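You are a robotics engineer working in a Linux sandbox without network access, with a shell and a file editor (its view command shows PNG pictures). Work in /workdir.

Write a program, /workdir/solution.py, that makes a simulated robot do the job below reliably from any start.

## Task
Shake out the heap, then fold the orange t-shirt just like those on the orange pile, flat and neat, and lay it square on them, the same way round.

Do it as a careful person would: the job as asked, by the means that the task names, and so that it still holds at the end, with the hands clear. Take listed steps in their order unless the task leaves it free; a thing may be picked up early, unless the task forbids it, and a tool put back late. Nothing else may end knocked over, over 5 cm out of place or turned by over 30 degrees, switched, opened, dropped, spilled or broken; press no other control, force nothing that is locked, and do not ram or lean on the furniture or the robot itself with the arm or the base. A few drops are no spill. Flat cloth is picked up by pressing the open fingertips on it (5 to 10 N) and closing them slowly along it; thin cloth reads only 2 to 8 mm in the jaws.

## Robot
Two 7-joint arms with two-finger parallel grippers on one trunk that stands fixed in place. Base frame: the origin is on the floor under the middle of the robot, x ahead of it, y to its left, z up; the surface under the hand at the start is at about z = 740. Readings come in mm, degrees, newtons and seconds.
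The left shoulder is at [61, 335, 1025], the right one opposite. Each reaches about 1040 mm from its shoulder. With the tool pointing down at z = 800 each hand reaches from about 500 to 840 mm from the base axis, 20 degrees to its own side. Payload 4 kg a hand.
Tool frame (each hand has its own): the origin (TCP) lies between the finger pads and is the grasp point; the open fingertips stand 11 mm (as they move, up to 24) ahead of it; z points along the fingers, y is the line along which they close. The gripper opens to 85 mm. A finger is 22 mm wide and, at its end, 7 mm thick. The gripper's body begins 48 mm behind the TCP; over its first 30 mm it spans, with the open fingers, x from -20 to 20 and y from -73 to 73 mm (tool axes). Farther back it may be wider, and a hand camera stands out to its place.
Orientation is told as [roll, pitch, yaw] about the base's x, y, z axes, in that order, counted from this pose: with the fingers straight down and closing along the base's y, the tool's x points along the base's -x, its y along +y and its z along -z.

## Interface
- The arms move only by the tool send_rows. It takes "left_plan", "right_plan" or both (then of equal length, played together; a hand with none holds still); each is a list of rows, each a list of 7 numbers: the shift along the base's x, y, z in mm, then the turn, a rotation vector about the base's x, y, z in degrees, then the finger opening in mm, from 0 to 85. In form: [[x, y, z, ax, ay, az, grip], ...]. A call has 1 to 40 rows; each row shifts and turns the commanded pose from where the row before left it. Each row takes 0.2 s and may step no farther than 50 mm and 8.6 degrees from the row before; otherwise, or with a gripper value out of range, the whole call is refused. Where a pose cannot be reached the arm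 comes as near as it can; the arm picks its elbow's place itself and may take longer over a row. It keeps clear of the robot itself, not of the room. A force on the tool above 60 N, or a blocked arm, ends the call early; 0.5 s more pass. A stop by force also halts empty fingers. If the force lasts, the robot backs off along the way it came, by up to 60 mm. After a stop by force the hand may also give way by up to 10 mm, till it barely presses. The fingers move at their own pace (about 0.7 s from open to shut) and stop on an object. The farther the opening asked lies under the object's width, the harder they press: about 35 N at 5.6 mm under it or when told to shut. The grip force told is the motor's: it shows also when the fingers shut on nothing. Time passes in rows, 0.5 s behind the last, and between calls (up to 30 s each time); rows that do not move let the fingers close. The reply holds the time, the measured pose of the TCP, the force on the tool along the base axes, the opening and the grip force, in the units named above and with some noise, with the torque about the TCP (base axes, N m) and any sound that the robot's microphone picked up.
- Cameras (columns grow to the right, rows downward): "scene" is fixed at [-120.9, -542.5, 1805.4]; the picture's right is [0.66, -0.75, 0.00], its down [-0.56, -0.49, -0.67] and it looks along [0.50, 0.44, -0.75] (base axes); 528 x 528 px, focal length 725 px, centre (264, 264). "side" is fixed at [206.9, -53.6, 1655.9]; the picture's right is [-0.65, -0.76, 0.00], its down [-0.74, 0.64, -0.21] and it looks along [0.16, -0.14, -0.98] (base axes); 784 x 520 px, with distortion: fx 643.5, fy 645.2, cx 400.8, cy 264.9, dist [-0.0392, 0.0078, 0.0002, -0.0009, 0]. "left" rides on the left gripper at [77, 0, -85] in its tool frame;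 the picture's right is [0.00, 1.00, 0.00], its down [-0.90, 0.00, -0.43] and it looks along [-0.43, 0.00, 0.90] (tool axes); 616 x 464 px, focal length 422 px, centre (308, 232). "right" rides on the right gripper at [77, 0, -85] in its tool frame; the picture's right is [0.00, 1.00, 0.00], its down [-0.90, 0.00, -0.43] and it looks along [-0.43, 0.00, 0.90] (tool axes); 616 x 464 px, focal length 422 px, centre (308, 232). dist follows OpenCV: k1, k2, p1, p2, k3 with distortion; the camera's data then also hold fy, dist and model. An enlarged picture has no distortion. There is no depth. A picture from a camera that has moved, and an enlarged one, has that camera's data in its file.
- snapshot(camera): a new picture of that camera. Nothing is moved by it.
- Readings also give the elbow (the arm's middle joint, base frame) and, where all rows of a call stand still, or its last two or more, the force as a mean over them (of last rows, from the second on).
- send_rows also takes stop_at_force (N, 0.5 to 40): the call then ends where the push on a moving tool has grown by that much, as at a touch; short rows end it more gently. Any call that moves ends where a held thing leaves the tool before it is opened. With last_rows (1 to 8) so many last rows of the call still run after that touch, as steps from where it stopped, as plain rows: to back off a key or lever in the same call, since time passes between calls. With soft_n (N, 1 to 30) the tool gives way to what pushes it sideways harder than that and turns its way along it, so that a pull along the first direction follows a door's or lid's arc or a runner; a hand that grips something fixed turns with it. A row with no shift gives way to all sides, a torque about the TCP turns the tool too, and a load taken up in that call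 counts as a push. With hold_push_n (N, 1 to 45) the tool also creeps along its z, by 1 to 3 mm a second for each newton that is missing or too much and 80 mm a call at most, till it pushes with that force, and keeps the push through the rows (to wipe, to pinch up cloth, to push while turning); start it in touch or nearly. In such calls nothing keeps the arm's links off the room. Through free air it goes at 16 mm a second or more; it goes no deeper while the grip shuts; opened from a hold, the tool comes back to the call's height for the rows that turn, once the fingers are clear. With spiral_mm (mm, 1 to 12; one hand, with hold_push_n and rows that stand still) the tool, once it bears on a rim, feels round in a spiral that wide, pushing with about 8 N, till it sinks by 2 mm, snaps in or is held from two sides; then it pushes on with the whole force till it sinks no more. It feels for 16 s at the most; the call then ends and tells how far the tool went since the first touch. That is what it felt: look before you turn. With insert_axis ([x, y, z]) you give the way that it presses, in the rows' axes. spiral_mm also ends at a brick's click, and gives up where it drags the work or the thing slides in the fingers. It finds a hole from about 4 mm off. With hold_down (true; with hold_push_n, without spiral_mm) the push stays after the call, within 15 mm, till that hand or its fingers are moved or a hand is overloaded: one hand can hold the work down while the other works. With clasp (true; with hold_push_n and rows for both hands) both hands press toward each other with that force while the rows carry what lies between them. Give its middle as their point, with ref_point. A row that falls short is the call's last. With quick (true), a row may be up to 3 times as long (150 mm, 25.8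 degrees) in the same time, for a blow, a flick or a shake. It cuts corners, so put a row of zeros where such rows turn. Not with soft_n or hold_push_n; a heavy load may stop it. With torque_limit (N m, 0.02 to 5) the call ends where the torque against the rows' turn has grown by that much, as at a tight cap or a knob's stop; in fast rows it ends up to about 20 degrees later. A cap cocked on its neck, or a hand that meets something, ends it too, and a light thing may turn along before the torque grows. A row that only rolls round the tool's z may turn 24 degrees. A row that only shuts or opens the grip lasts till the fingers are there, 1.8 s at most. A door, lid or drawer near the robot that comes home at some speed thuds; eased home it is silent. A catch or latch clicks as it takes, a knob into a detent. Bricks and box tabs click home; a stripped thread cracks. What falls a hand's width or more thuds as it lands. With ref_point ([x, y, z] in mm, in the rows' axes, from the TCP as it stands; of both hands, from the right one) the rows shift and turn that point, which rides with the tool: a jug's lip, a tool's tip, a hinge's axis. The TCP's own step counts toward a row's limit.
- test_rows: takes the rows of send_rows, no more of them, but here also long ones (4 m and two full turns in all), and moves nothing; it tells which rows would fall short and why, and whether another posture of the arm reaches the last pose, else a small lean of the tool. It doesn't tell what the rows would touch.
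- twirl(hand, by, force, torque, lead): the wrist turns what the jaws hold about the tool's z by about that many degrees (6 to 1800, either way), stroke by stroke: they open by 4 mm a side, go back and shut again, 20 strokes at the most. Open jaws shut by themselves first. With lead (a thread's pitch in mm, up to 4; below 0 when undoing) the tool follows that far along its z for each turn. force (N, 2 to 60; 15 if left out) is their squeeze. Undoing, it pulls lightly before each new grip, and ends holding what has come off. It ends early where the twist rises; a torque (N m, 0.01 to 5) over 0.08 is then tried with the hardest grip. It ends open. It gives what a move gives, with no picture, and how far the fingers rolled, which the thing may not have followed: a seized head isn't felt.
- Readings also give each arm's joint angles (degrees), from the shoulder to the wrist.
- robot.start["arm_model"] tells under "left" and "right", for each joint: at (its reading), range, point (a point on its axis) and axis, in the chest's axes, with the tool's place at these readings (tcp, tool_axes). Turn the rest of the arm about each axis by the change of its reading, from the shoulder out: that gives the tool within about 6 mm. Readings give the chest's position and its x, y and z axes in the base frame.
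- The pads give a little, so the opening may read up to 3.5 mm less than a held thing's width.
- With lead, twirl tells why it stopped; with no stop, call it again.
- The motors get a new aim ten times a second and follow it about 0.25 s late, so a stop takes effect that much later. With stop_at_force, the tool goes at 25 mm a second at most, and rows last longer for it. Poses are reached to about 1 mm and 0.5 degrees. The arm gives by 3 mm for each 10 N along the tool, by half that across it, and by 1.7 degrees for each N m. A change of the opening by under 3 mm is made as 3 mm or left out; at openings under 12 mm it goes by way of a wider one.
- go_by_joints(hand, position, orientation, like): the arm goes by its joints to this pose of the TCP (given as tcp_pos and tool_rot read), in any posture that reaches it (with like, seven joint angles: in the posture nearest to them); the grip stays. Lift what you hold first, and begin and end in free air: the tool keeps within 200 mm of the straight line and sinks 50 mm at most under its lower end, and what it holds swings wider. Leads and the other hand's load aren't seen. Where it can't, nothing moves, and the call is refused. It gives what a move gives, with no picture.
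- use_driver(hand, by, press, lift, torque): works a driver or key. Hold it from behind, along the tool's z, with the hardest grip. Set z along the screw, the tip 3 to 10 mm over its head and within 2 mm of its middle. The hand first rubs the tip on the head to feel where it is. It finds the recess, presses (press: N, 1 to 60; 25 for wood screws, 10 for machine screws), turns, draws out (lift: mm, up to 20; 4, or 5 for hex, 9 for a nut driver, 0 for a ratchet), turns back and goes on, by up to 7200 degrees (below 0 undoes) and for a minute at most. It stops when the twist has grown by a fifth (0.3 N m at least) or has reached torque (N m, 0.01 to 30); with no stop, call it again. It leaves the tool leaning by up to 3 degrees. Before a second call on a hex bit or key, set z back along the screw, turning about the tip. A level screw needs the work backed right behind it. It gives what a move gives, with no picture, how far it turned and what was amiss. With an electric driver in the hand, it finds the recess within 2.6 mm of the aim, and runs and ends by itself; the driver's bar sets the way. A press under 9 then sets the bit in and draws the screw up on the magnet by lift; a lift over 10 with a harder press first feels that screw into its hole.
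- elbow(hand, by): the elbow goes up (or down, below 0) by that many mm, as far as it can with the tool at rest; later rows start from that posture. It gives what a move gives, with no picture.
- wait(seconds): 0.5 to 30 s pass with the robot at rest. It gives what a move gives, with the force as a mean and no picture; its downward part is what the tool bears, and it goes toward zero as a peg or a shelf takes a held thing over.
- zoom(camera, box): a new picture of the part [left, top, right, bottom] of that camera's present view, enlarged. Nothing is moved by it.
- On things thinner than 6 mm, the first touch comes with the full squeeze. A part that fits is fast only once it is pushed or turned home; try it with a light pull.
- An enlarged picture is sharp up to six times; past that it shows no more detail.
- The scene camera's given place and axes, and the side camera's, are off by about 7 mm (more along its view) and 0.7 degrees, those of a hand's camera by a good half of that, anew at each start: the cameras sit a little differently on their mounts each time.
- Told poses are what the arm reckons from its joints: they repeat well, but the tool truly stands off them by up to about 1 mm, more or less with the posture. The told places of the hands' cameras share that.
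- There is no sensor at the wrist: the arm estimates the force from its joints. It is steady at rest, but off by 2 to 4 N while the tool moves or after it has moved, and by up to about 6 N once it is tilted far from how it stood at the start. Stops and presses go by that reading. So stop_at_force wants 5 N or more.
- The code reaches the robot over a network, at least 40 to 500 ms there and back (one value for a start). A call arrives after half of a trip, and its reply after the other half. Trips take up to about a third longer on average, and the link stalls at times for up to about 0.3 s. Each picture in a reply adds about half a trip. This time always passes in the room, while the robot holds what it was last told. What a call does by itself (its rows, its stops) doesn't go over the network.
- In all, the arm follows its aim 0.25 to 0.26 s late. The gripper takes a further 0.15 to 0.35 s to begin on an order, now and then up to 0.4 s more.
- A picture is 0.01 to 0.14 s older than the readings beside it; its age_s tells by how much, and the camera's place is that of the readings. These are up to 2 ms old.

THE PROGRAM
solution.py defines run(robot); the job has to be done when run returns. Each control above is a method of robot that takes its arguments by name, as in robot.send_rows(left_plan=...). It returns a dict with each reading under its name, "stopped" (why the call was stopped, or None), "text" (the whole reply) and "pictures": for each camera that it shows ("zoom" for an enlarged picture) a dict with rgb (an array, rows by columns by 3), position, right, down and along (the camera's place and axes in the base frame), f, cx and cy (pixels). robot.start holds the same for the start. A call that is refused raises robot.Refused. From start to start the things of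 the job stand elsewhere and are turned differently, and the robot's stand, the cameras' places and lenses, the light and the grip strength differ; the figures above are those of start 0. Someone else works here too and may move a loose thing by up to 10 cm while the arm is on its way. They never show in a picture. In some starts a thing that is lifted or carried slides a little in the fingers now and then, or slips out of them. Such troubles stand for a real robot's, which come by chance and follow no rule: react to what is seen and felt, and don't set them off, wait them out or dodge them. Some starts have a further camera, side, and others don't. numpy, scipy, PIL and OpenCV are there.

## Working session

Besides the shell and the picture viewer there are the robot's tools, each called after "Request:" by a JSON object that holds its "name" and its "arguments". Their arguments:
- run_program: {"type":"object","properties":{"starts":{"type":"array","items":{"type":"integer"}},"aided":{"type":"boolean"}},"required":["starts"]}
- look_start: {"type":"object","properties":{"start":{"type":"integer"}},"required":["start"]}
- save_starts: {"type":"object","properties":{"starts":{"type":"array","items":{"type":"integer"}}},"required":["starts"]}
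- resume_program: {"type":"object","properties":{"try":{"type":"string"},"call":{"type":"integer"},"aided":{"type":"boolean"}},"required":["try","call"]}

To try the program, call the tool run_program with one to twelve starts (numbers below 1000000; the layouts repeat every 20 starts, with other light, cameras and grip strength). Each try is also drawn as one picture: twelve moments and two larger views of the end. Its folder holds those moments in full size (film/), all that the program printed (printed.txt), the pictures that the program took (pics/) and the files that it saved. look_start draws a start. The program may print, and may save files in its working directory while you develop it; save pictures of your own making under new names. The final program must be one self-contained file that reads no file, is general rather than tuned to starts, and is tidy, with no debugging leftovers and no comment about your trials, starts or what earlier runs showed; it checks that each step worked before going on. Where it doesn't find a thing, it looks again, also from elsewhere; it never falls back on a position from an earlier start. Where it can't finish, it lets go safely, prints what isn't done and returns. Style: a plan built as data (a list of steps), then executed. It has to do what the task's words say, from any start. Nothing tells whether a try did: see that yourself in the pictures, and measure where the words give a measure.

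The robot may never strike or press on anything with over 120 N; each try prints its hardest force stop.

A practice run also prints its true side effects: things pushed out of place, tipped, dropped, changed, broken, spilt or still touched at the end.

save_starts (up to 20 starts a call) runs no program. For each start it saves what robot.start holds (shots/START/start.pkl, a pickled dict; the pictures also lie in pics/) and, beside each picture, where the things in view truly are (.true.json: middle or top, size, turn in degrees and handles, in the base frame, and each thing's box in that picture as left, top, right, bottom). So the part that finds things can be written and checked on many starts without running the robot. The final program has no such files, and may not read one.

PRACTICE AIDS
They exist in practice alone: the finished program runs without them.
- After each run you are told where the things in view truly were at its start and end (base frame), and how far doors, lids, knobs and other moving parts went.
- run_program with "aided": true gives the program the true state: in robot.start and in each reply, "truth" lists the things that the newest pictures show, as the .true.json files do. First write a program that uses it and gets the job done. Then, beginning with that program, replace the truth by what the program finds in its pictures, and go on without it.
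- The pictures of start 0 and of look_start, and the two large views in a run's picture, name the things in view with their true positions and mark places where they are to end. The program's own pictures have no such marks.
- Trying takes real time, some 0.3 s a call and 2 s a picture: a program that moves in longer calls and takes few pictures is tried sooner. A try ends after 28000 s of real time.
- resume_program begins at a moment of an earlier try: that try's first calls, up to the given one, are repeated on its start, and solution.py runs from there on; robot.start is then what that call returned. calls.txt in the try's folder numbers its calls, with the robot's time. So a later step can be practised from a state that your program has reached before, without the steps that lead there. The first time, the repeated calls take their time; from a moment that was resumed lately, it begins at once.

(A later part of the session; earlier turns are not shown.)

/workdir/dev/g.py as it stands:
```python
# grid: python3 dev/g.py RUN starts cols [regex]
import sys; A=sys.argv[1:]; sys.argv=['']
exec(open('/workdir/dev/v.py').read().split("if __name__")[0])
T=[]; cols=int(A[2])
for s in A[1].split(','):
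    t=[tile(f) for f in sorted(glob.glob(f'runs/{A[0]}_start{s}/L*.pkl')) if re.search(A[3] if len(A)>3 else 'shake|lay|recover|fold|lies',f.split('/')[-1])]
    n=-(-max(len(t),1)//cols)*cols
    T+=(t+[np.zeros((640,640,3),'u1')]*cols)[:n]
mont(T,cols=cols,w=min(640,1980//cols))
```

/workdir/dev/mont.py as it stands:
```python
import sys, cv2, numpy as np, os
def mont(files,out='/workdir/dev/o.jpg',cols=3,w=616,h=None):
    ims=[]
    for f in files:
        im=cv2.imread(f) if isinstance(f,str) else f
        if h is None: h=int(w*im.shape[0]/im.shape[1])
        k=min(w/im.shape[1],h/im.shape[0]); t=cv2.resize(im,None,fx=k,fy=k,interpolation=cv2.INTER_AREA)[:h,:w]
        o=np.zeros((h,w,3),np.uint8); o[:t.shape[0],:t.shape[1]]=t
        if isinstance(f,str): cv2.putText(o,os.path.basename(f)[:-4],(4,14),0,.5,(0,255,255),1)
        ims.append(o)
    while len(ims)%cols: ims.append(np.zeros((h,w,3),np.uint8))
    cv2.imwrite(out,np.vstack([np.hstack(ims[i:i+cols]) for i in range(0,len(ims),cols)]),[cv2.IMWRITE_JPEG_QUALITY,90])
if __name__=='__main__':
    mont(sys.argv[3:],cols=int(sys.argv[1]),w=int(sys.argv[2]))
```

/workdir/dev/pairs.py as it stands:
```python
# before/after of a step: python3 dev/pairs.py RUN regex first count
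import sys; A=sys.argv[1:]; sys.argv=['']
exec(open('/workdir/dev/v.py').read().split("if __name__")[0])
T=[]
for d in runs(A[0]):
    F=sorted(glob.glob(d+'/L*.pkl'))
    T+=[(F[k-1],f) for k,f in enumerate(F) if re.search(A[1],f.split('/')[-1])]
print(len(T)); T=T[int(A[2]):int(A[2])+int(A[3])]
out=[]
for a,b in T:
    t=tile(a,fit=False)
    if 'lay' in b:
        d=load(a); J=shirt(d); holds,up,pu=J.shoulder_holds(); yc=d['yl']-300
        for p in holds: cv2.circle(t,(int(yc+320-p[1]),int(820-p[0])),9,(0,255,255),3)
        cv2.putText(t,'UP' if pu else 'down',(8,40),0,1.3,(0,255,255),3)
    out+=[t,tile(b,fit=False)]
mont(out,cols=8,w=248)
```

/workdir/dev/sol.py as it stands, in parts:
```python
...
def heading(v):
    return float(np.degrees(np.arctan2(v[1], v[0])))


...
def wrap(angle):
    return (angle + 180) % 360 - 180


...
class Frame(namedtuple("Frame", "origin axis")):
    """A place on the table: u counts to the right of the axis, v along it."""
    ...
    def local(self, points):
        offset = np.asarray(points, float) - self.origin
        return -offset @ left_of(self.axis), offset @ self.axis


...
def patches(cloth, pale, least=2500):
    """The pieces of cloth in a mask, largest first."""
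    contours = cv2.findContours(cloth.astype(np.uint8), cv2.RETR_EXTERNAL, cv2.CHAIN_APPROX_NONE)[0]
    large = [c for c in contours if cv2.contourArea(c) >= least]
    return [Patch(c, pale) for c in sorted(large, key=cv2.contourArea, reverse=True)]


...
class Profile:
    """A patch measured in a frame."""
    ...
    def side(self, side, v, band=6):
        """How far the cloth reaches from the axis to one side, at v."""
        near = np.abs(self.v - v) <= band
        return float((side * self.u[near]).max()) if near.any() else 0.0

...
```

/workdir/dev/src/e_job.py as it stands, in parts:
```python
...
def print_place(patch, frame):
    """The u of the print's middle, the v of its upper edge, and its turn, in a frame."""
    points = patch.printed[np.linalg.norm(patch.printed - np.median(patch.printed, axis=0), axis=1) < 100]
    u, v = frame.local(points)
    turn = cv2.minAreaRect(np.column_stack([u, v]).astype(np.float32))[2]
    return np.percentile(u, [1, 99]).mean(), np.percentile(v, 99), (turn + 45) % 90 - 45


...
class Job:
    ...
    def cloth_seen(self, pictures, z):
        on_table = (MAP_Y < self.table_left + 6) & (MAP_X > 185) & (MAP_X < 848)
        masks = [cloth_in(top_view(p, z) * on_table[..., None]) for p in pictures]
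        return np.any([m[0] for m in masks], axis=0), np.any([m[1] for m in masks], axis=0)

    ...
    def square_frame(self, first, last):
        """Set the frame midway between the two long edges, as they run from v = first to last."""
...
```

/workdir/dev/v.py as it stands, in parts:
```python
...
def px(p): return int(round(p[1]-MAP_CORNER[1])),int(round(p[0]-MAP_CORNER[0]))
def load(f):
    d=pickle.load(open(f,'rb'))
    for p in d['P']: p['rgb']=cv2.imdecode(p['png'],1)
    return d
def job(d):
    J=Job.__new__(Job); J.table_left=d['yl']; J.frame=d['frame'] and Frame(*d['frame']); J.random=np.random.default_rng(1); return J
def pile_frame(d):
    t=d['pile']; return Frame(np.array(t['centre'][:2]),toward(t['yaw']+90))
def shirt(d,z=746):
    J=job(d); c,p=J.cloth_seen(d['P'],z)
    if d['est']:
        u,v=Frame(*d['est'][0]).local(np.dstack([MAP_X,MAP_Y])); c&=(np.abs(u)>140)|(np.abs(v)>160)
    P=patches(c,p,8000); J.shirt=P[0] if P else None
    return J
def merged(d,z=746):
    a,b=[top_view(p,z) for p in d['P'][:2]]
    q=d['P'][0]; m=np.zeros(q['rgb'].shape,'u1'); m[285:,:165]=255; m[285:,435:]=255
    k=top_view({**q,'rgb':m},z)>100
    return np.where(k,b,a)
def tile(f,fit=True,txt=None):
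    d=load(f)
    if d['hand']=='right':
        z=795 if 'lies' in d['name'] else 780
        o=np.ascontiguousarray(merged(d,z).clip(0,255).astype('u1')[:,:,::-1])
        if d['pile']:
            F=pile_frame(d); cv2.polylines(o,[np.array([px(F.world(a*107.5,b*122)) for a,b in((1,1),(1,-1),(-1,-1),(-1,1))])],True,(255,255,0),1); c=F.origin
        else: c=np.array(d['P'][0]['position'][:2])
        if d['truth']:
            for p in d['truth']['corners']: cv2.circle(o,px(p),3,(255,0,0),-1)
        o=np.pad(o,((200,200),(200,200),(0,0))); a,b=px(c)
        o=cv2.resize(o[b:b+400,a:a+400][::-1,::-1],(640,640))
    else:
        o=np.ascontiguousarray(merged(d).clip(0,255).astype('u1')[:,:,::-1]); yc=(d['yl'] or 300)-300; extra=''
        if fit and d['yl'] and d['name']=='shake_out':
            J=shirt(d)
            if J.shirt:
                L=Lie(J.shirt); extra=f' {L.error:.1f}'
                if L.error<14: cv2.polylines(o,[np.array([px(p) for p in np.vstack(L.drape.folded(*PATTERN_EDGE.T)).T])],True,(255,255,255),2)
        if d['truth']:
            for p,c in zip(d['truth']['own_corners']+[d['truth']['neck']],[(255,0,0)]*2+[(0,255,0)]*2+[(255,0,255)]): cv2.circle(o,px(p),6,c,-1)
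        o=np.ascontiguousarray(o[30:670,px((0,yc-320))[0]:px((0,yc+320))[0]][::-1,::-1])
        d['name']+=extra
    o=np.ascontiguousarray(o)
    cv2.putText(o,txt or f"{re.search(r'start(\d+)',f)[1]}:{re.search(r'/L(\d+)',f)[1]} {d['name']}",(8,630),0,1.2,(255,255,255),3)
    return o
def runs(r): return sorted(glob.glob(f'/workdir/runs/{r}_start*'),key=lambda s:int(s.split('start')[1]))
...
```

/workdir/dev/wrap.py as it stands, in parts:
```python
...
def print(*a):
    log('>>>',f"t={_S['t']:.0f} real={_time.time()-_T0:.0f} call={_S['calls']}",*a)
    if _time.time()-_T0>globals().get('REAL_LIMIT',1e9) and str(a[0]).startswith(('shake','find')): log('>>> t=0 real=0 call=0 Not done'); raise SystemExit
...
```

View /workdir/dev/o.jpg

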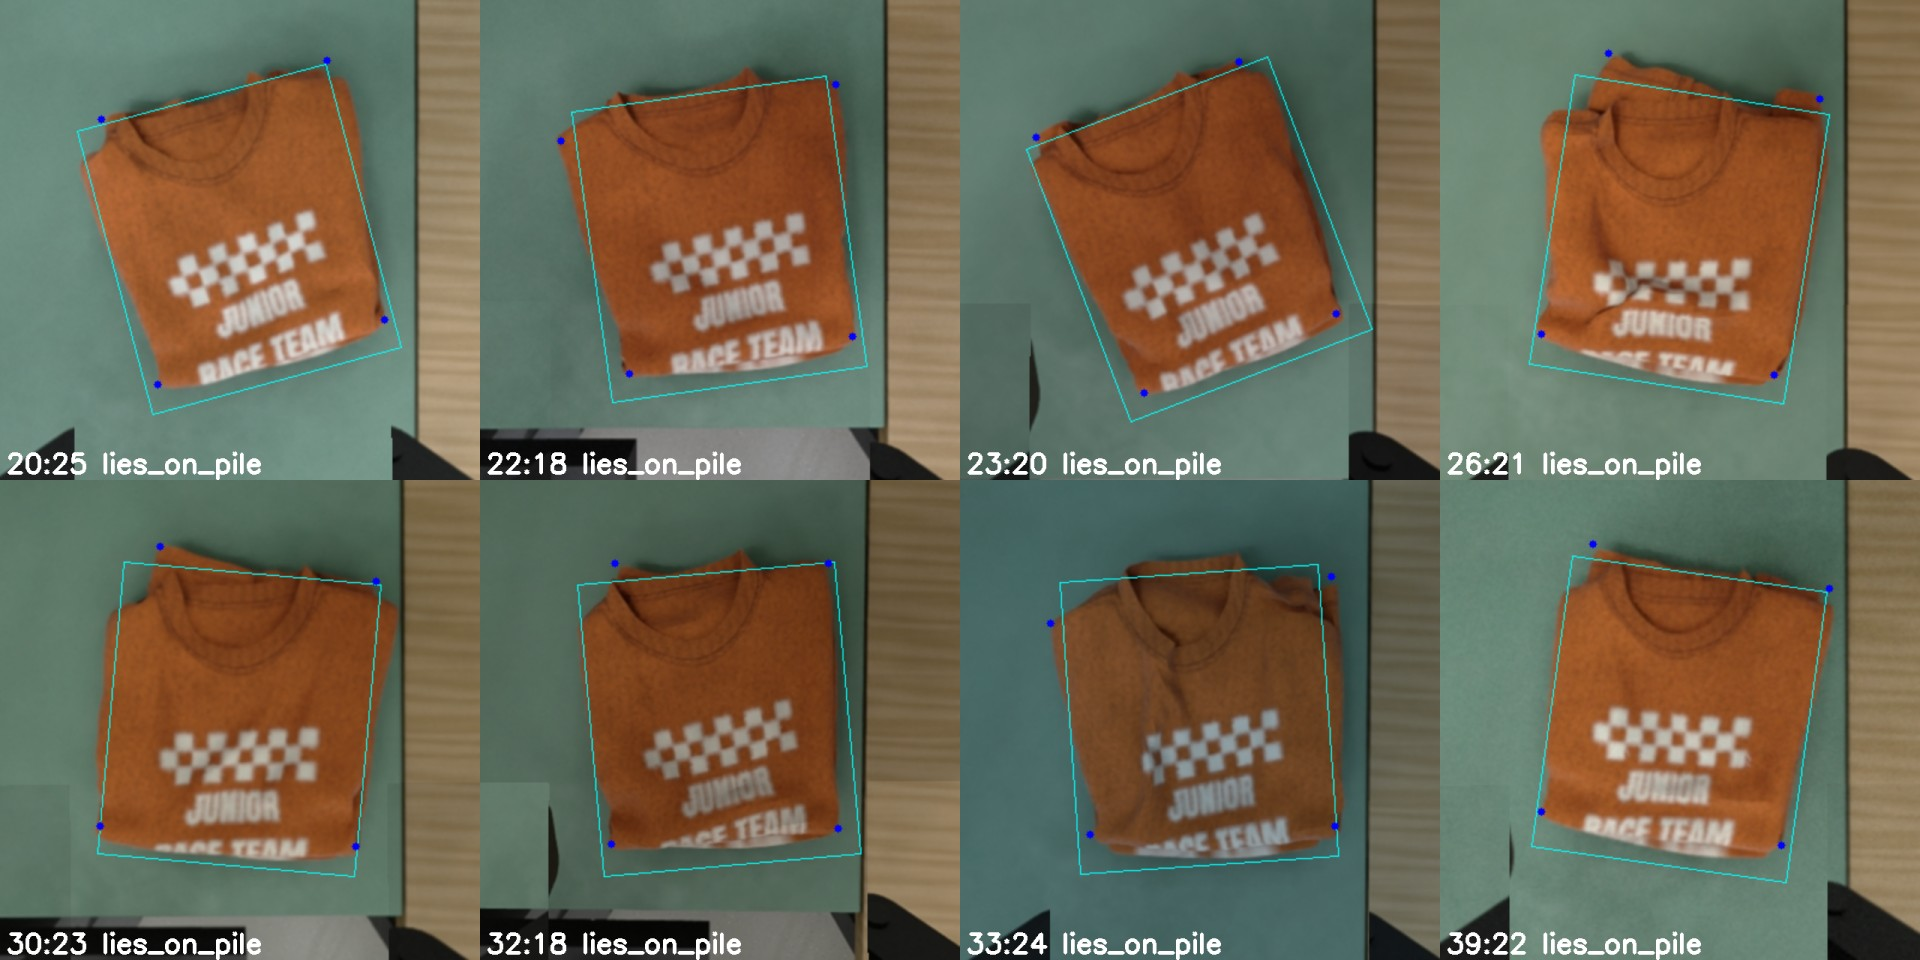

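```bash
cd /workdir; cat > dev/m.py <<'E'
# python3 dev/m.py RUN : measures of package (table) and on pile
import sys; A=sys.argv[1:]; sys.argv=['']
exec(open('/workdir/dev/v.py').read().split("if __name__")[0])
for r in A:
  for dd in runs(r):
    for f in sorted(glob.glob(dd+'/L*')):
        if not re.search('lies_on|in_half',f): continue
        d=load(f); t=d['truth']; tag=f"{re.search(r'start(\d+)',f)[1]}:{re.search(r'/L(\d+)',f)[1]}"
        if 'lies' in f:
            J=job(d); F=Frame(*d['est'][0]); P=patches(*J.cloth_seen(d['P'],798))[0]; S=Profile(P,F)
            s=f"{tag} PILE seen u[{S.u.min():.0f},{S.u.max():.0f}] v[{S.v.min():.0f},{S.v.max():.0f}] print {np.round(print_place(P,F))}"
            if t:
                T=pile_frame(d); u,v=T.local(np.array(t['corners'])[:,:2]); 
                s+=f" | est-true {np.round(np.array(T.local(F.origin)))} {wrap(heading(F.axis)-heading(T.axis)):.1f} | corners u{np.round(u)} v{np.round(v)} c{np.round(np.array(T.local(t['centre'][:2])))} size{t.get('size')} hem v{np.round(T.local(np.array(t['own_corners'])[:2,:2])[1])} neck {np.round(np.array(T.local(t['neck'][:2])))} top {t['top_z']}"
            print(s)
        else:
            J=shirt(d,755); J.frame=Frame(J.shirt.centre,-J.frame.axis); S=J.square_frame(-90,70); F=J.frame
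            s=f"{tag} PACK {np.ptp(S.u):.0f}x{np.ptp(S.v):.0f} fill {J.shirt.area/np.ptp(S.u)/np.ptp(S.v):.2f} v[{S.v.min():.0f},{S.v.max():.0f}] print {np.round(print_place(J.shirt,F))} w {[round(S.side(1,v)+S.side(-1,v)) for v in (-80,0,70)]}"
            if t: s+=f" | size{t.get('size')} hem v{np.round(F.local(np.array(t['own_corners'])[:2,:2])[1])} neck {np.round(np.array(F.local(t['neck'][:2])))} c{np.round(np.array(F.local(t['centre'][:2])))} top {t['top_z']}"
            print(s)
E
python3 dev/m.py 032; python3 - <<'E'
import pickle
d=pickle.load(open('/workdir/runs/032_start20/L25_lies_on_pile.pkl','rb')); print(d['truth']); print(d['pile'])
E
python3 dev/g.py 032 20,21,22,23,25,26,30,32,33,36,39 6 'fold_side|in_half' >/dev/null; python3 - <<'E'
import sys; sys.argv=['']
exec(open('/workdir/dev/v.py').read().split("if __name__")[0])
T=[]
for d in runs('032'):
    for f in sorted(glob.glob(d+'/L*in_half*')):
        dd=load(f); J=shirt(dd,755); o=np.ascontiguousarray(merged(dd,755).clip(0,255).astype('u1')[:,:,::-1])
        for p,c in zip(dd['truth']['own_corners']+[dd['truth']['neck']],[(255,0,0)]*2+[(0,255,0)]*2+[(255,0,255)]): cv2.circle(o,px(p),3,c,-1)
        a,b=px(J.shirt.centre); o=cv2.resize(o[b-160:b+160,a-160:a+160][::-1,::-1],(640,640))
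        cv2.putText(o,f"{re.search(r'start(\d+)',f)[1]}:{re.search(r'/L(\d+)',f)[1]}",(8,630),0,1.2,(255,255,255),3); T.append(o)
mont(T,cols=4,w=480)
E
```

```text
20:23 PACK 202x244 fill 0.84 v[-121,123] print [-2. -1.  2.] w [201, 200, 190] | sizeNone hem v[97. 96.] neck [ -2. 105.] c[ -4. -10.] top 790.0
20:25 PILE seen u[-111,118] v[-108,127] print [-0.  3.  1.] | est-true [1. 2.] 0.1 | corners u[-97. 100. 109. -85.] v[-99. -96. 125. 126.] c[2. 8.] sizeNone hem v[124. 131.] neck [ -9. 115.] top 820.0
22:16 PACK 196x233 fill 0.89 v[-117,116] print [11. -3.  5.] w [194, 193, 193] | sizeNone hem v[98. 89.] neck [  2. 100.] c[ -4. -10.] top 778.0
22:18 PILE seen u[-123,112] v[-109,136] print [7. 8. 2.] | est-true [2. 1.] -0.4 | corners u[ -90.   99.  114. -119.] v[-100.  -96.  114.  100.] c[0. 8.] sizeNone hem v[118. 117.] neck [-13. 125.] top 819.0
23:18 PACK 191x238 fill 0.88 v[-119,118] print [-6. -4. -0.] w [184, 189, 185] | sizeNone hem v[105.  94.] neck [ -4. 104.] c[ -3. -16.] top 781.0
23:20 PILE seen u[-109,100] v[-108,133] print [-11.  -1.   4.] | est-true [1. 1.] -0.1 | corners u[-89.  84.  84. -97.] v[-103.  -99.  126.  128.] c[-6.  6.] sizeNone hem v[123. 128.] neck [-20. 121.] top 822.0
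25:17 PACK 188x230 fill 0.91 v[-116,114] print [ 6. -6.  4.] w [184, 186, 185] | sizeNone hem v[97. 97.] neck [ -8. 112.] c[ -3. -10.] top 792.0
25:25 PACK 194x237 fill 0.84 v[-118,119] print [-4. -1.  2.] w [189, 185, 189] | sizeNone hem v[92. 92.] neck [-11. 108.] c[-5. -9.] top 783.0
26:19 PACK 207x229 fill 0.91 v[-112,117] print [  3. -10.   2.] w [205, 199, 188] | sizeNone hem v[109. 100.] neck [ 2. 98.] c[-4. -9.] top 798.0
26:21 PILE seen u[-127,110] v[-111,140] print [ -1. -11.   9.] | est-true [1. 0.] -0.3 | corners u[  96.   97.  -83. -101.] v[-99. 134. 144. -96.] c[-3.  7.] sizeNone hem v[135. 130.] neck [-29. 110.] top 826.0
30:21 PACK 218x239 fill 0.85 v[-114,124] print [ 3. -1.  4.] w [217, 209, 199] | sizeNone hem v[104. 100.] neck [ -2. 110.] c[ -3. -12.] top 782.0
30:23 PILE seen u[-116,121] v[-113,136] print [ 3. -5.  4.] | est-true [1. 1.] -0.3 | corners u[ 106.  104.  -78. -108.] v[-97. 124. 138. -99.] c[2. 1.] sizeNone hem v[124. 127.] neck [ -7. 111.] top 815.0
32:16 PACK 196x239 fill 0.88 v[-119,120] print [ 8. -3.  6.] w [191, 192, 186] | sizeNone hem v[101.  97.] neck [ -4. 114.] c[ -3. -11.] top 783.0
32:18 PILE seen u[-111,99] v[-108,135] print [3. 6. 6.] | est-true [0. 3.] -1.8 | corners u[-99.  91. 102. -75.] v[-96. -99. 122. 137.] c[-4.  5.] sizeNone hem v[116. 122.] neck [-23. 124.] top 817.0
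33:18 PACK 211x229 fill 0.88 v[-116,113] print [ 8. -7.  5.] w [209, 210, 197] | sizeNone hem v[94. 88.] neck [ 1. 63.] c[-1. -9.] top 794.0
33:24 PILE seen u[-122,113] v[-108,138] print [3. 6. 2.] | est-true [ 7. -5.] -0.3 | corners u[ -97.  107.  118. -118.] v[-89. -97. 111.  88.] c[ 3. 10.] sizeNone hem v[114.  85.] neck [-14. 139.] top 824.0
36:26 PACK 198x234 fill 0.84 v[-118,116] print [3. 4. 6.] w [191, 198, 195] | sizeNone hem v[92. 81.] neck [-7. 72.] c[ -5. -11.] top 786.0
39:20 PACK 204x236 fill 0.86 v[-118,118] print [ 3. -0.  1.] w [201, 198, 196] | sizeNone hem v[106.  93.] neck [-6. 96.] c[-4. -8.] top 781.0
39:22 PILE seen u[-111,113] v[-108,127] print [-5.  3.  3.] | est-true [1. 2.] 0.2 | corners u[  99.  109.  -92. -103.] v[-92. 125. 135. -92.] c[-0.  9.] sizeNone hem v[126. 132.] neck [-14. 115.] top 814.0
{'name': 'orange t-shirt', 'centre': [481.0, -492.0, 794.0], 'corners': [[352.0, -424.0, 795.0], [406.0, -613.0, 794.0], [622.0, -565.0, 769.0], [573.0, -377.0, 784.0]], 'top_z': 820.0, 'own_corners': [[589.0, -446.0, 789.0], [617.0, -523.0, 784.0], [535.0, -451.0, 800.0], [480.0, -491.0, 786.0]], 'lies_open': 0.28, 'neck': [582.0, -453.0, 797.0]}
{'name': 'folded orange t-shirt', 'centre': [473.0, -492.0, 771.0], 'size': [215.0, 244.0, 21.0], 'yaw': -75.0, 'tilt': 0, 'foot_top_z': [761.0, 781.0]}
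```

View /workdir/dev/o.jpg

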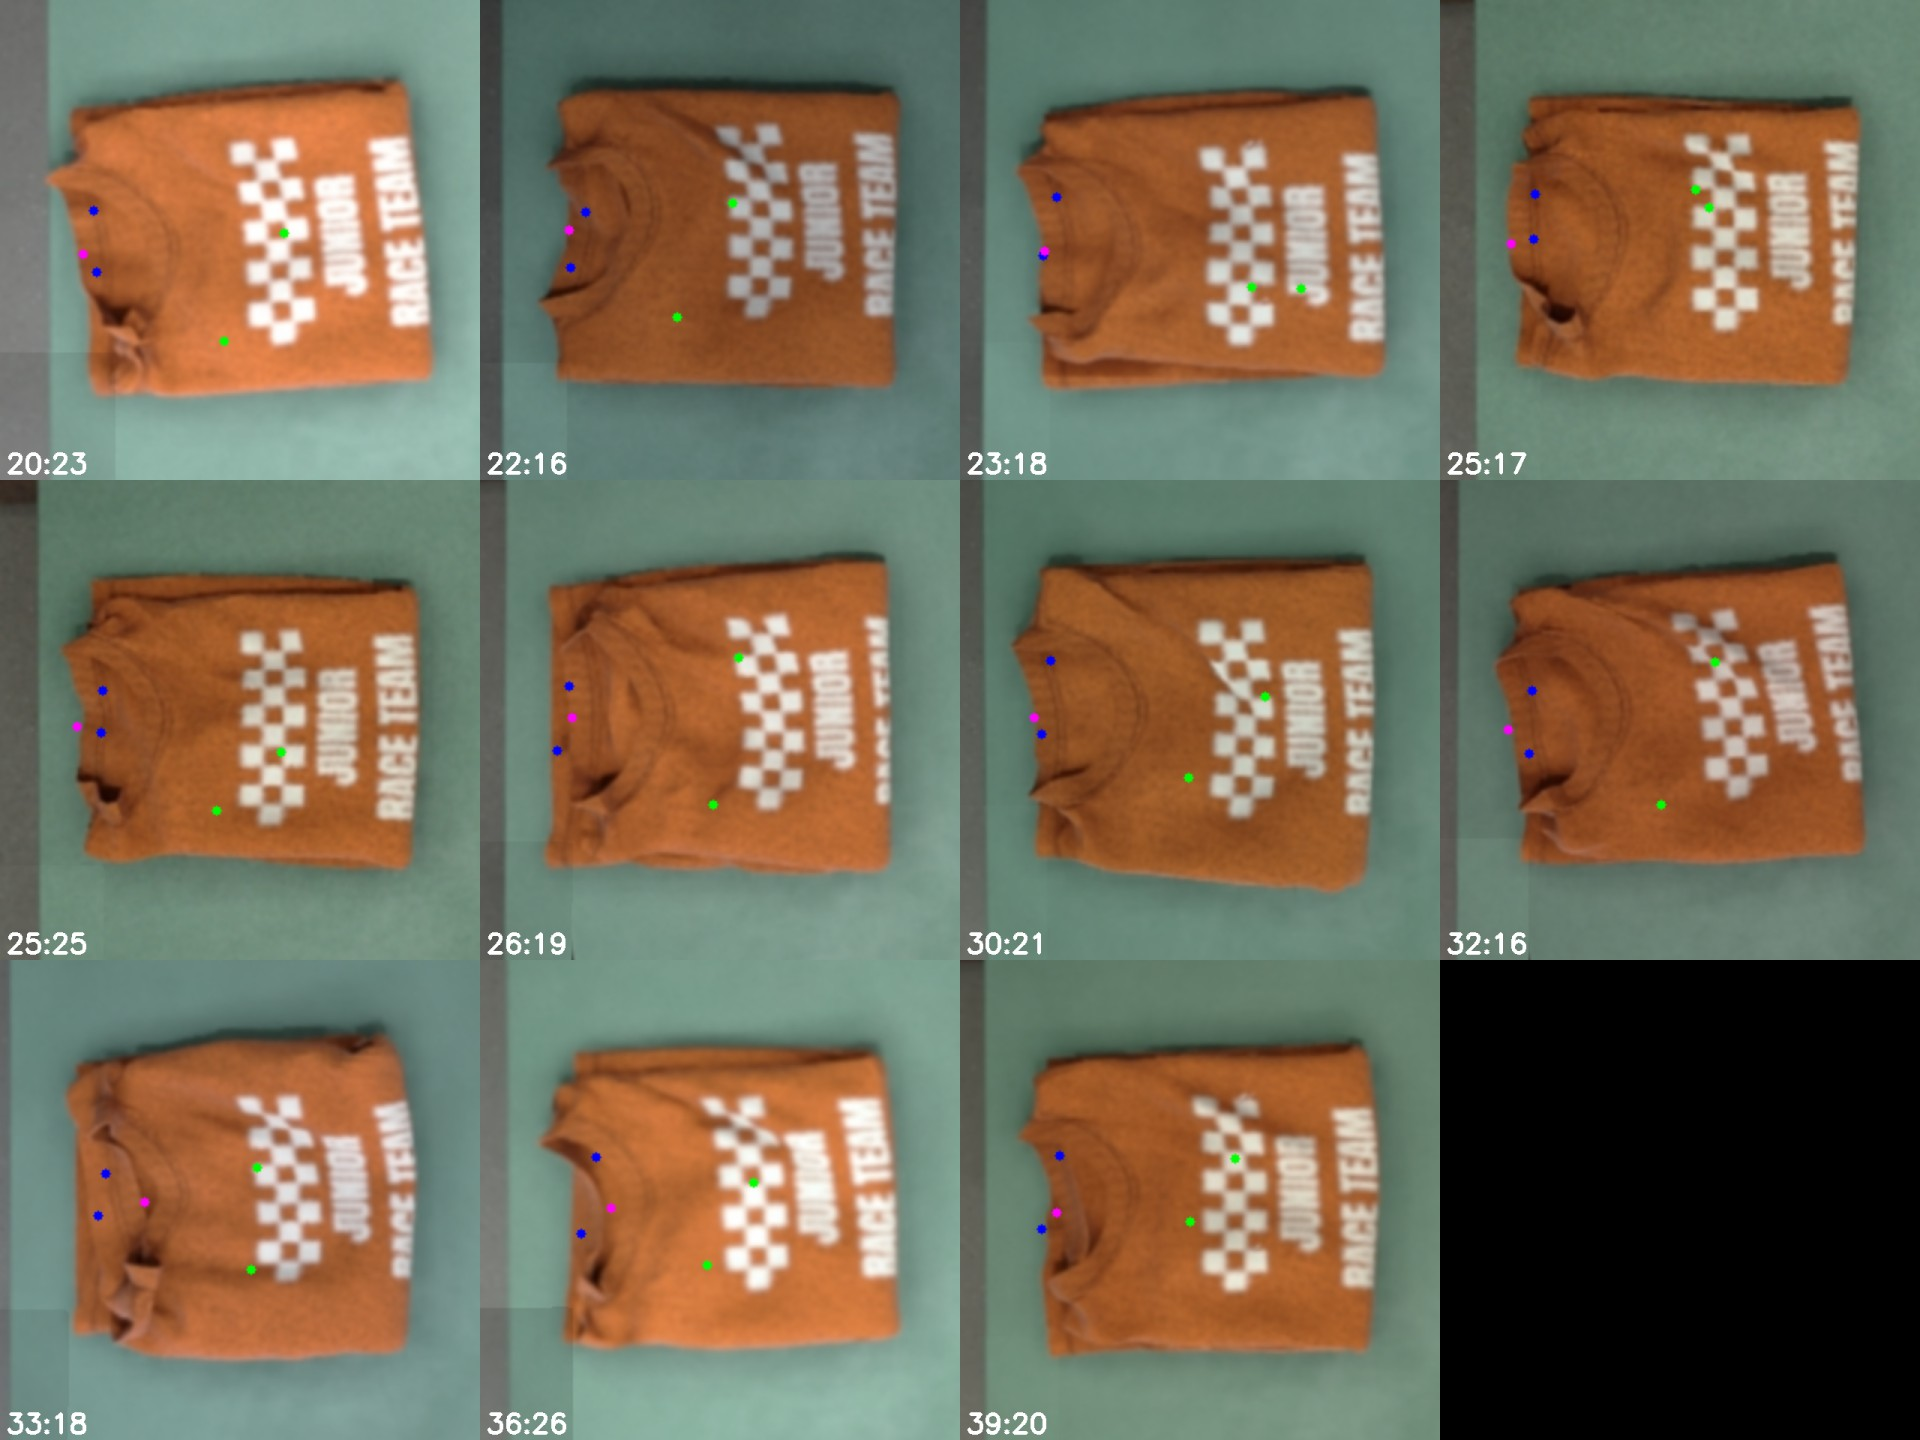

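```bash
cd /workdir; python3 dev/pairs.py 032 lay_flat 0 32; for s in 21 22 36; do grep -B7 "shut on nothing" runs/032_start$s/log.txt | cut -c1-330 | grep -v go_home; done
```

```text
27
#282  pinch<fold_over<fold_in_half t=717.2 r=2222  | l [ 423 -229  768] [  0   0 165] F[2.4, -0.6, 0.8] w42.1 j[ 48  67 -27  49  27  69 -55] | r [ 594 -225  766] [   0    0 -159] F[0.2, -0.7, -0.1] w42.4 j[ 7 50 -6 85  6 46  6] 
#283  pinch<fold_over<fold_in_half t=720.5 r=2239  | l [ 427 -213  769] [  0   0 165] F[1.7, -2.0, 8.0] w0.0 j[ 46  65 -27  54  27  66 -55] | r [ 589 -207  767] [   0    0 -159] F[0.2, -0.4, 7.1] w2.7 j[10 50 -6 85  6 45  3] 
#284  set_grip<let_go<pinch<fold_over<fold_in_half t=722.9 r=2250  | l [ 427 -213  771] [  0   0 165] F[2.2, -0.2, -0.4] w30.0 j[ 46  65 -27  54  27  66 -55] | r [ 589 -207  769] [   0    0 -159] F[0.1, -1.1, -2.7] w30.0 j[10 50 -6 85  6 45  3] 
#285  let_go<pinch<fold_over<fold_in_half t=725.6 r=2256  | l [ 426 -210  889] [  0   0 165] F[1.1, -2.0, -0.9] w30.0 j[ 46  58 -28  47  24  79 -52] | r [ 587 -207  886] [   0    0 -159] F[-1.0, -1.0, -2.5] w30.0 j[ 9 40 -7 80  5 61  4] 
>>> t=741 real=2261 call=288 fold in half: the fingers shut on nothing
>>> t=860 real=2303 call=362 fold near side: done
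#363  travel<pinch<fold_over<fold_in_half t=864.0 r=2306  | l [ 410 -311  788] [  4   4 163] F[-2.6, -1.7, -1.0] w42.2 j[ 59  70 -10  35  10  70 -48] | r [ 585 -321  788] [   0    0 -161] F[-0.4, -0.1, -0.3] w41.9 j[ 0 46 -1 89  1 45 18] 
#364  pinch<fold_over<fold_in_half t=866.2 r=2315  | l [ 412 -312  769] [  4   4 163] F[-1.1, -0.9, 1.6] w42.2 j[ 59  71 -10  35  10  68 -48] | r [ 585 -321  766] [   0    0 -161] F[-1.2, -2.1, 1.2] w41.9 j[ 0 48 -1 89  1 43 18] 
#365  pinch<fold_over<fold_in_half t=869.9 r=2333  | l [ 417 -295  769] [  4   5 164] F[-2.9, -2.9, 6.8] w0.0 j[ 57  68 -10  42  10  64 -48] | r [ 579 -302  768] [   0    0 -161] F[1.1, -0.3, 6.2] w3.5 j[ 2 47 -1 91  0 42 16] 
#366  set_grip<let_go<pinch<fold_over<fold_in_half t=872.1 r=2343  | l [ 417 -295  770] [  4   5 164] F[-1.6, -2.7, 3.3] w30.1 j[ 57  68 -10  42  10  64 -48] | r [ 579 -302  769] [   0    0 -161] F[0.0, -1.5, 0.0] w29.4 j[ 2 47 -1 91  0 42 16] 
#367  let_go<pinch<fold_over<fold_in_half t=874.7 r=2349  | l [ 414 -289  888] [  4   4 163] F[-0.8, 0.1, 0.3] w30.1 j[ 57  62 -10  35   9  78 -46] | r [ 578 -303  888] [   0    0 -161] F[0.0, -1.0, -1.4] w29.4 j[ 2 37 -1 85  1 59 16] 
>>> t=880 real=2351 call=368 fold in half: the fingers shut on nothing
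>>> t=517 real=1486 call=211 shake out: done
#212  travel<pinch<lay_flat t=522.1 r=1490  | l [625 183 788] [ 0  0 42] F[-1.0, -1.1, 1.7] w30.4 j[ -2  57 -33  74  32  59 102] | r [434  15 787] [   0    0 -158] F[-0.2, 1.1, 0.5] w30.0 j[ 38  45  -8  92   8  44 -28] 
#213  pinch<lay_flat t=524.2 r=1498  | l [625 183 767] [ 0  0 42] F[-0.4, 0.9, 1.8] w30.4 j[ -1  58 -32  74  33  56 102] | r [434  16 766] [   0    0 -158] F[0.6, 1.0, 2.0] w30.0 j[ 38  47  -7  93   8  41 -28] 
#214  pinch<lay_flat t=533.1 r=1541  | l [626 182 766] [ 0  0 42] F[-0.1, -1.5, 7.9] w0.0 j[ -1  58 -32  74  33  56 102] | r [435  16 766] [   0    0 -158] F[1.2, 1.2, 6.6] w3.2 j[ 39  47  -7  93   9  41 -28] 
#215  set_grip<let_go<pinch<lay_flat t=535.3 r=1551  | l [626 182 768] [ 0  0 42] F[-1.4, 0.2, 1.0] w30.0 j[ -1  58 -32  75  33  56 102] | r [434  16 767] [   0    0 -158] F[0.0, 0.5, 0.1] w30.4 j[ 39  47  -7  93   9  41 -28] 
#216  let_go<pinch<lay_flat t=538.0 r=1557  | l [624 184 887] [ 0  0 42] F[0.2, -1.7, 0.8] w30.0 j[ -2  50 -36  68  28  70 106] | r [434  15 887] [   0    0 -159] F[-0.2, 1.9, -0.1] w30.4 j[ 37  36  -9  87   6  58 -26] 
>>> t=541 real=1558 call=217 lay flat: the fingers shut on nothing
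```

View /workdir/dev/o.jpg

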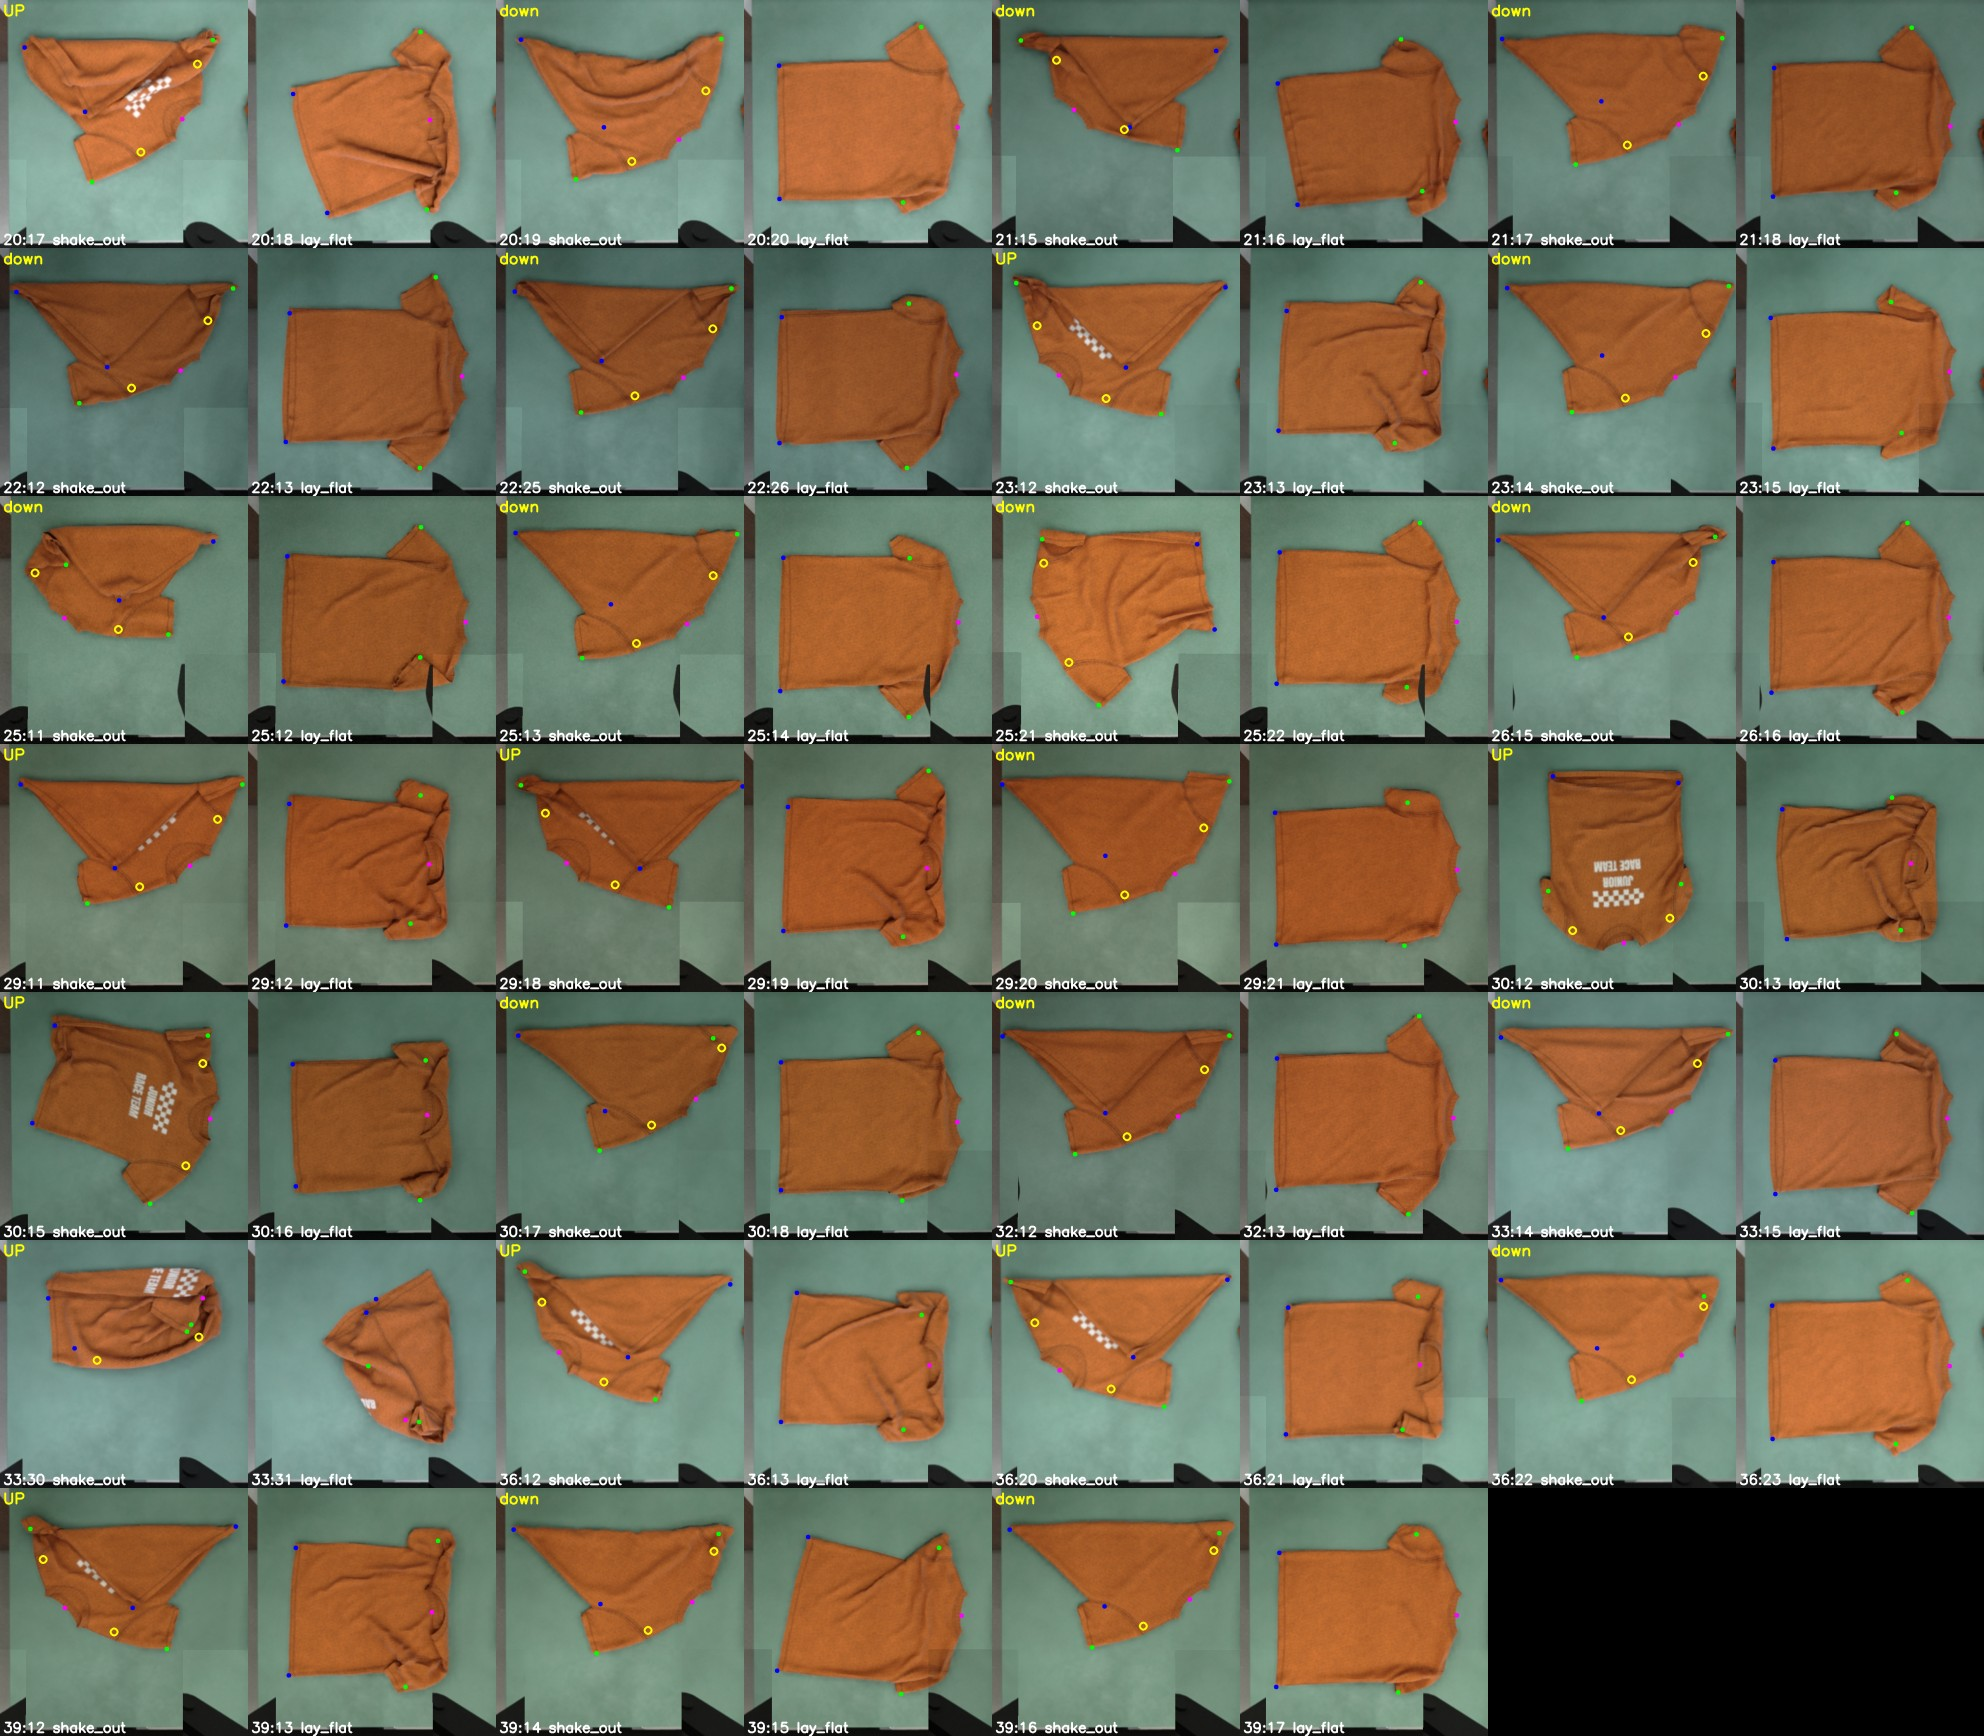

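```bash
cd /workdir; for r in 031 032; do grep -h "pinch<fold_over<fold_in_half\|pinch<stack" runs/${r}_start*/log.txt | grep -v "travel\|let_go" | awk 'NR%2==0' | sed 's/ j\[[^]]*\]//g' | cut -c1-200; done; python3 dev/g.py 032 21,22 8 'fold_side|find_shirt'
```

```text
#27  pinch<stack t=479.3 r=50  | l [420 -46 771] [   0    0 -178] F[1.2, -3.7, 9.7] w7.9 | r [578 -40 766] [   0    1 -178] F[-2.7, -0.3, 8.8] w30.1 
#304  pinch<fold_over<fold_in_half t=844.6 r=2476  | l [ 413 -249  770] [  0   0 164] F[-0.6, -2.8, 6.6] w4.8 | r [ 574 -259  768] [   0    0 -160] F[0.7, 0.0, 7.4] w5.2 
#323  pinch<stack t=890.9 r=2582  | l [412  10 772] [   0    0 -176] F[1.7, -2.9, 8.8] w6.0 | r [571  28 772] [   0    0 -176] F[-0.2, -0.6, 8.1] w7.9 
#283  pinch<fold_over<fold_in_half t=720.5 r=2239  | l [ 427 -213  769] [  0   0 165] F[1.7, -2.0, 8.0] w0.0 | r [ 589 -207  767] [   0    0 -159] F[0.2, -0.4, 7.1] w2.7 
#179  pinch<fold_over<fold_in_half t=403.0 r=1107  | l [ 411 -303  769] [  5   4 162] F[-0.3, -3.6, 7.1] w1.9 | r [ 572 -308  768] [   0    0 -162] F[-0.7, -2.0, 6.5] w3.5 
#198  pinch<stack t=445.7 r=1207  | l [412 -45 771] [  0   1 179] F[-1.7, 0.0, 6.8] w6.7 | r [572 -47 771] [  0   0 178] F[-1.0, -0.5, 9.3] w8.0 
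#365  pinch<fold_over<fold_in_half t=869.9 r=2333  | l [ 417 -295  769] [  4   5 164] F[-2.9, -2.9, 6.8] w0.0 | r [ 579 -302  768] [   0    0 -161] F[1.1, -0.3, 6.2] w3.5 
#212  pinch<fold_over<fold_in_half t=530.8 r=1358  | l [ 420 -311  768] [  6   6 164] F[0.1, -2.3, 6.7] w2.3 | r [ 584 -304  768] [   0    0 -160] F[0.2, -2.5, 6.3] w3.0 
#231  pinch<stack t=574.6 r=1460  | l [415 -53 772] [   0    0 -178] F[-0.3, -0.9, 8.5] w6.1 | r [575 -45 772] [   0    0 -178] F[-0.6, -3.3, 9.0] w7.2 
#181  pinch<fold_over<fold_in_half t=503.7 r=1293  | l [ 416 -197  768] [  0   0 162] F[-0.1, -1.4, 7.8] w3.6 | r [ 576 -202  767] [   0    0 -162] F[0.7, -1.6, 8.3] w4.8 
#320  pinch<fold_over<fold_in_half t=926.3 r=2404  | l [ 428 -207  769] [  0   1 161] F[0.3, -2.1, 7.1] w3.1 | r [ 588 -202  767] [   0    0 -163] F[-1.6, -0.8, 6.6] w3.1 
#258  pinch<fold_over<fold_in_half t=641.2 r=1944  | l [ 429 -209  768] [  0   0 164] F[0.2, -1.8, 7.1] w3.6 | r [ 588 -212  769] [   0    0 -161] F[1.9, -1.1, 6.9] w2.4 
#277  pinch<stack t=688.2 r=2045  | l [426  57 772] [   0    0 -179] F[1.3, 1.5, 10.4] w6.9 | r [585  58 772] [   0    0 -179] F[-1.8, -2.4, 13.0] w7.1 
#268  pinch<fold_over<fold_in_half t=724.2 r=2022  | l [ 399 -203  769] [  0   0 163] F[-2.3, -2.8, 7.6] w2.3 | r [ 560 -201  767] [   0    0 -162] F[-0.4, -0.3, 9.4] w3.9 
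#287  pinch<stack t=773.0 r=2125  | l [390  57 773] [  0   0 178] F[-0.6, -3.9, 8.1] w6.2 | r [550  55 772] [  0   0 178] F[0.6, -2.9, 8.5] w7.0 
#169  pinch<fold_over<fold_in_half t=443.1 r=1134  | l [ 419 -208  769] [  0   0 163] F[0.6, 1.8, 7.1] w4.1 | r [ 578 -212  768] [   0    0 -161] F[0.9, 0.8, 9.3] w3.6 
#188  pinch<stack t=495.1 r=1248  | l [419  36 772] [   1    1 -178] F[-0.1, -0.9, 8.4] w8.0 | r [580  54 771] [   0    0 -178] F[2.2, -2.7, 9.5] w8.0 
#179  pinch<fold_over<fold_in_half t=399.2 r=1115  | l [ 419 -209  769] [  0   0 164] F[0.5, -0.8, 6.6] w1.7 | r [ 580 -202  767] [   0    0 -160] F[1.9, -1.1, 7.3] w2.3 
#218  pinch<stack t=462.9 r=1222  | l [406  49 772] [   0    0 -178] F[0.4, -0.5, 7.8] w8.4 | r [567  53 772] [   0    0 -177] F[-0.4, -2.6, 8.8] w5.2 
#385  pinch<fold_over<fold_in_half t=1011.1 r=2886  | l [ 419 -192  768] [  0   0 164] F[-0.5, -1.2, 7.3] w4.8 | r [ 578 -198  768] [   0    0 -160] F[1.3, 1.5, 7.3] w3.6 
#243  pinch<fold_over<fold_in_half t=630.7 r=1829  | l [ 411 -202  768] [  0   0 162] F[1.2, 1.2, 8.1] w3.2 | r [ 571 -215  768] [   0    0 -162] F[0.7, 0.6, 7.5] w3.6 
#262  pinch<stack t=675.5 r=1934  | l [421  54 773] [   0    1 -178] F[1.7, -3.0, 8.6] w6.0 | r [580  58 772] [   0    0 -179] F[0.4, -0.2, 7.7] w6.8 
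```

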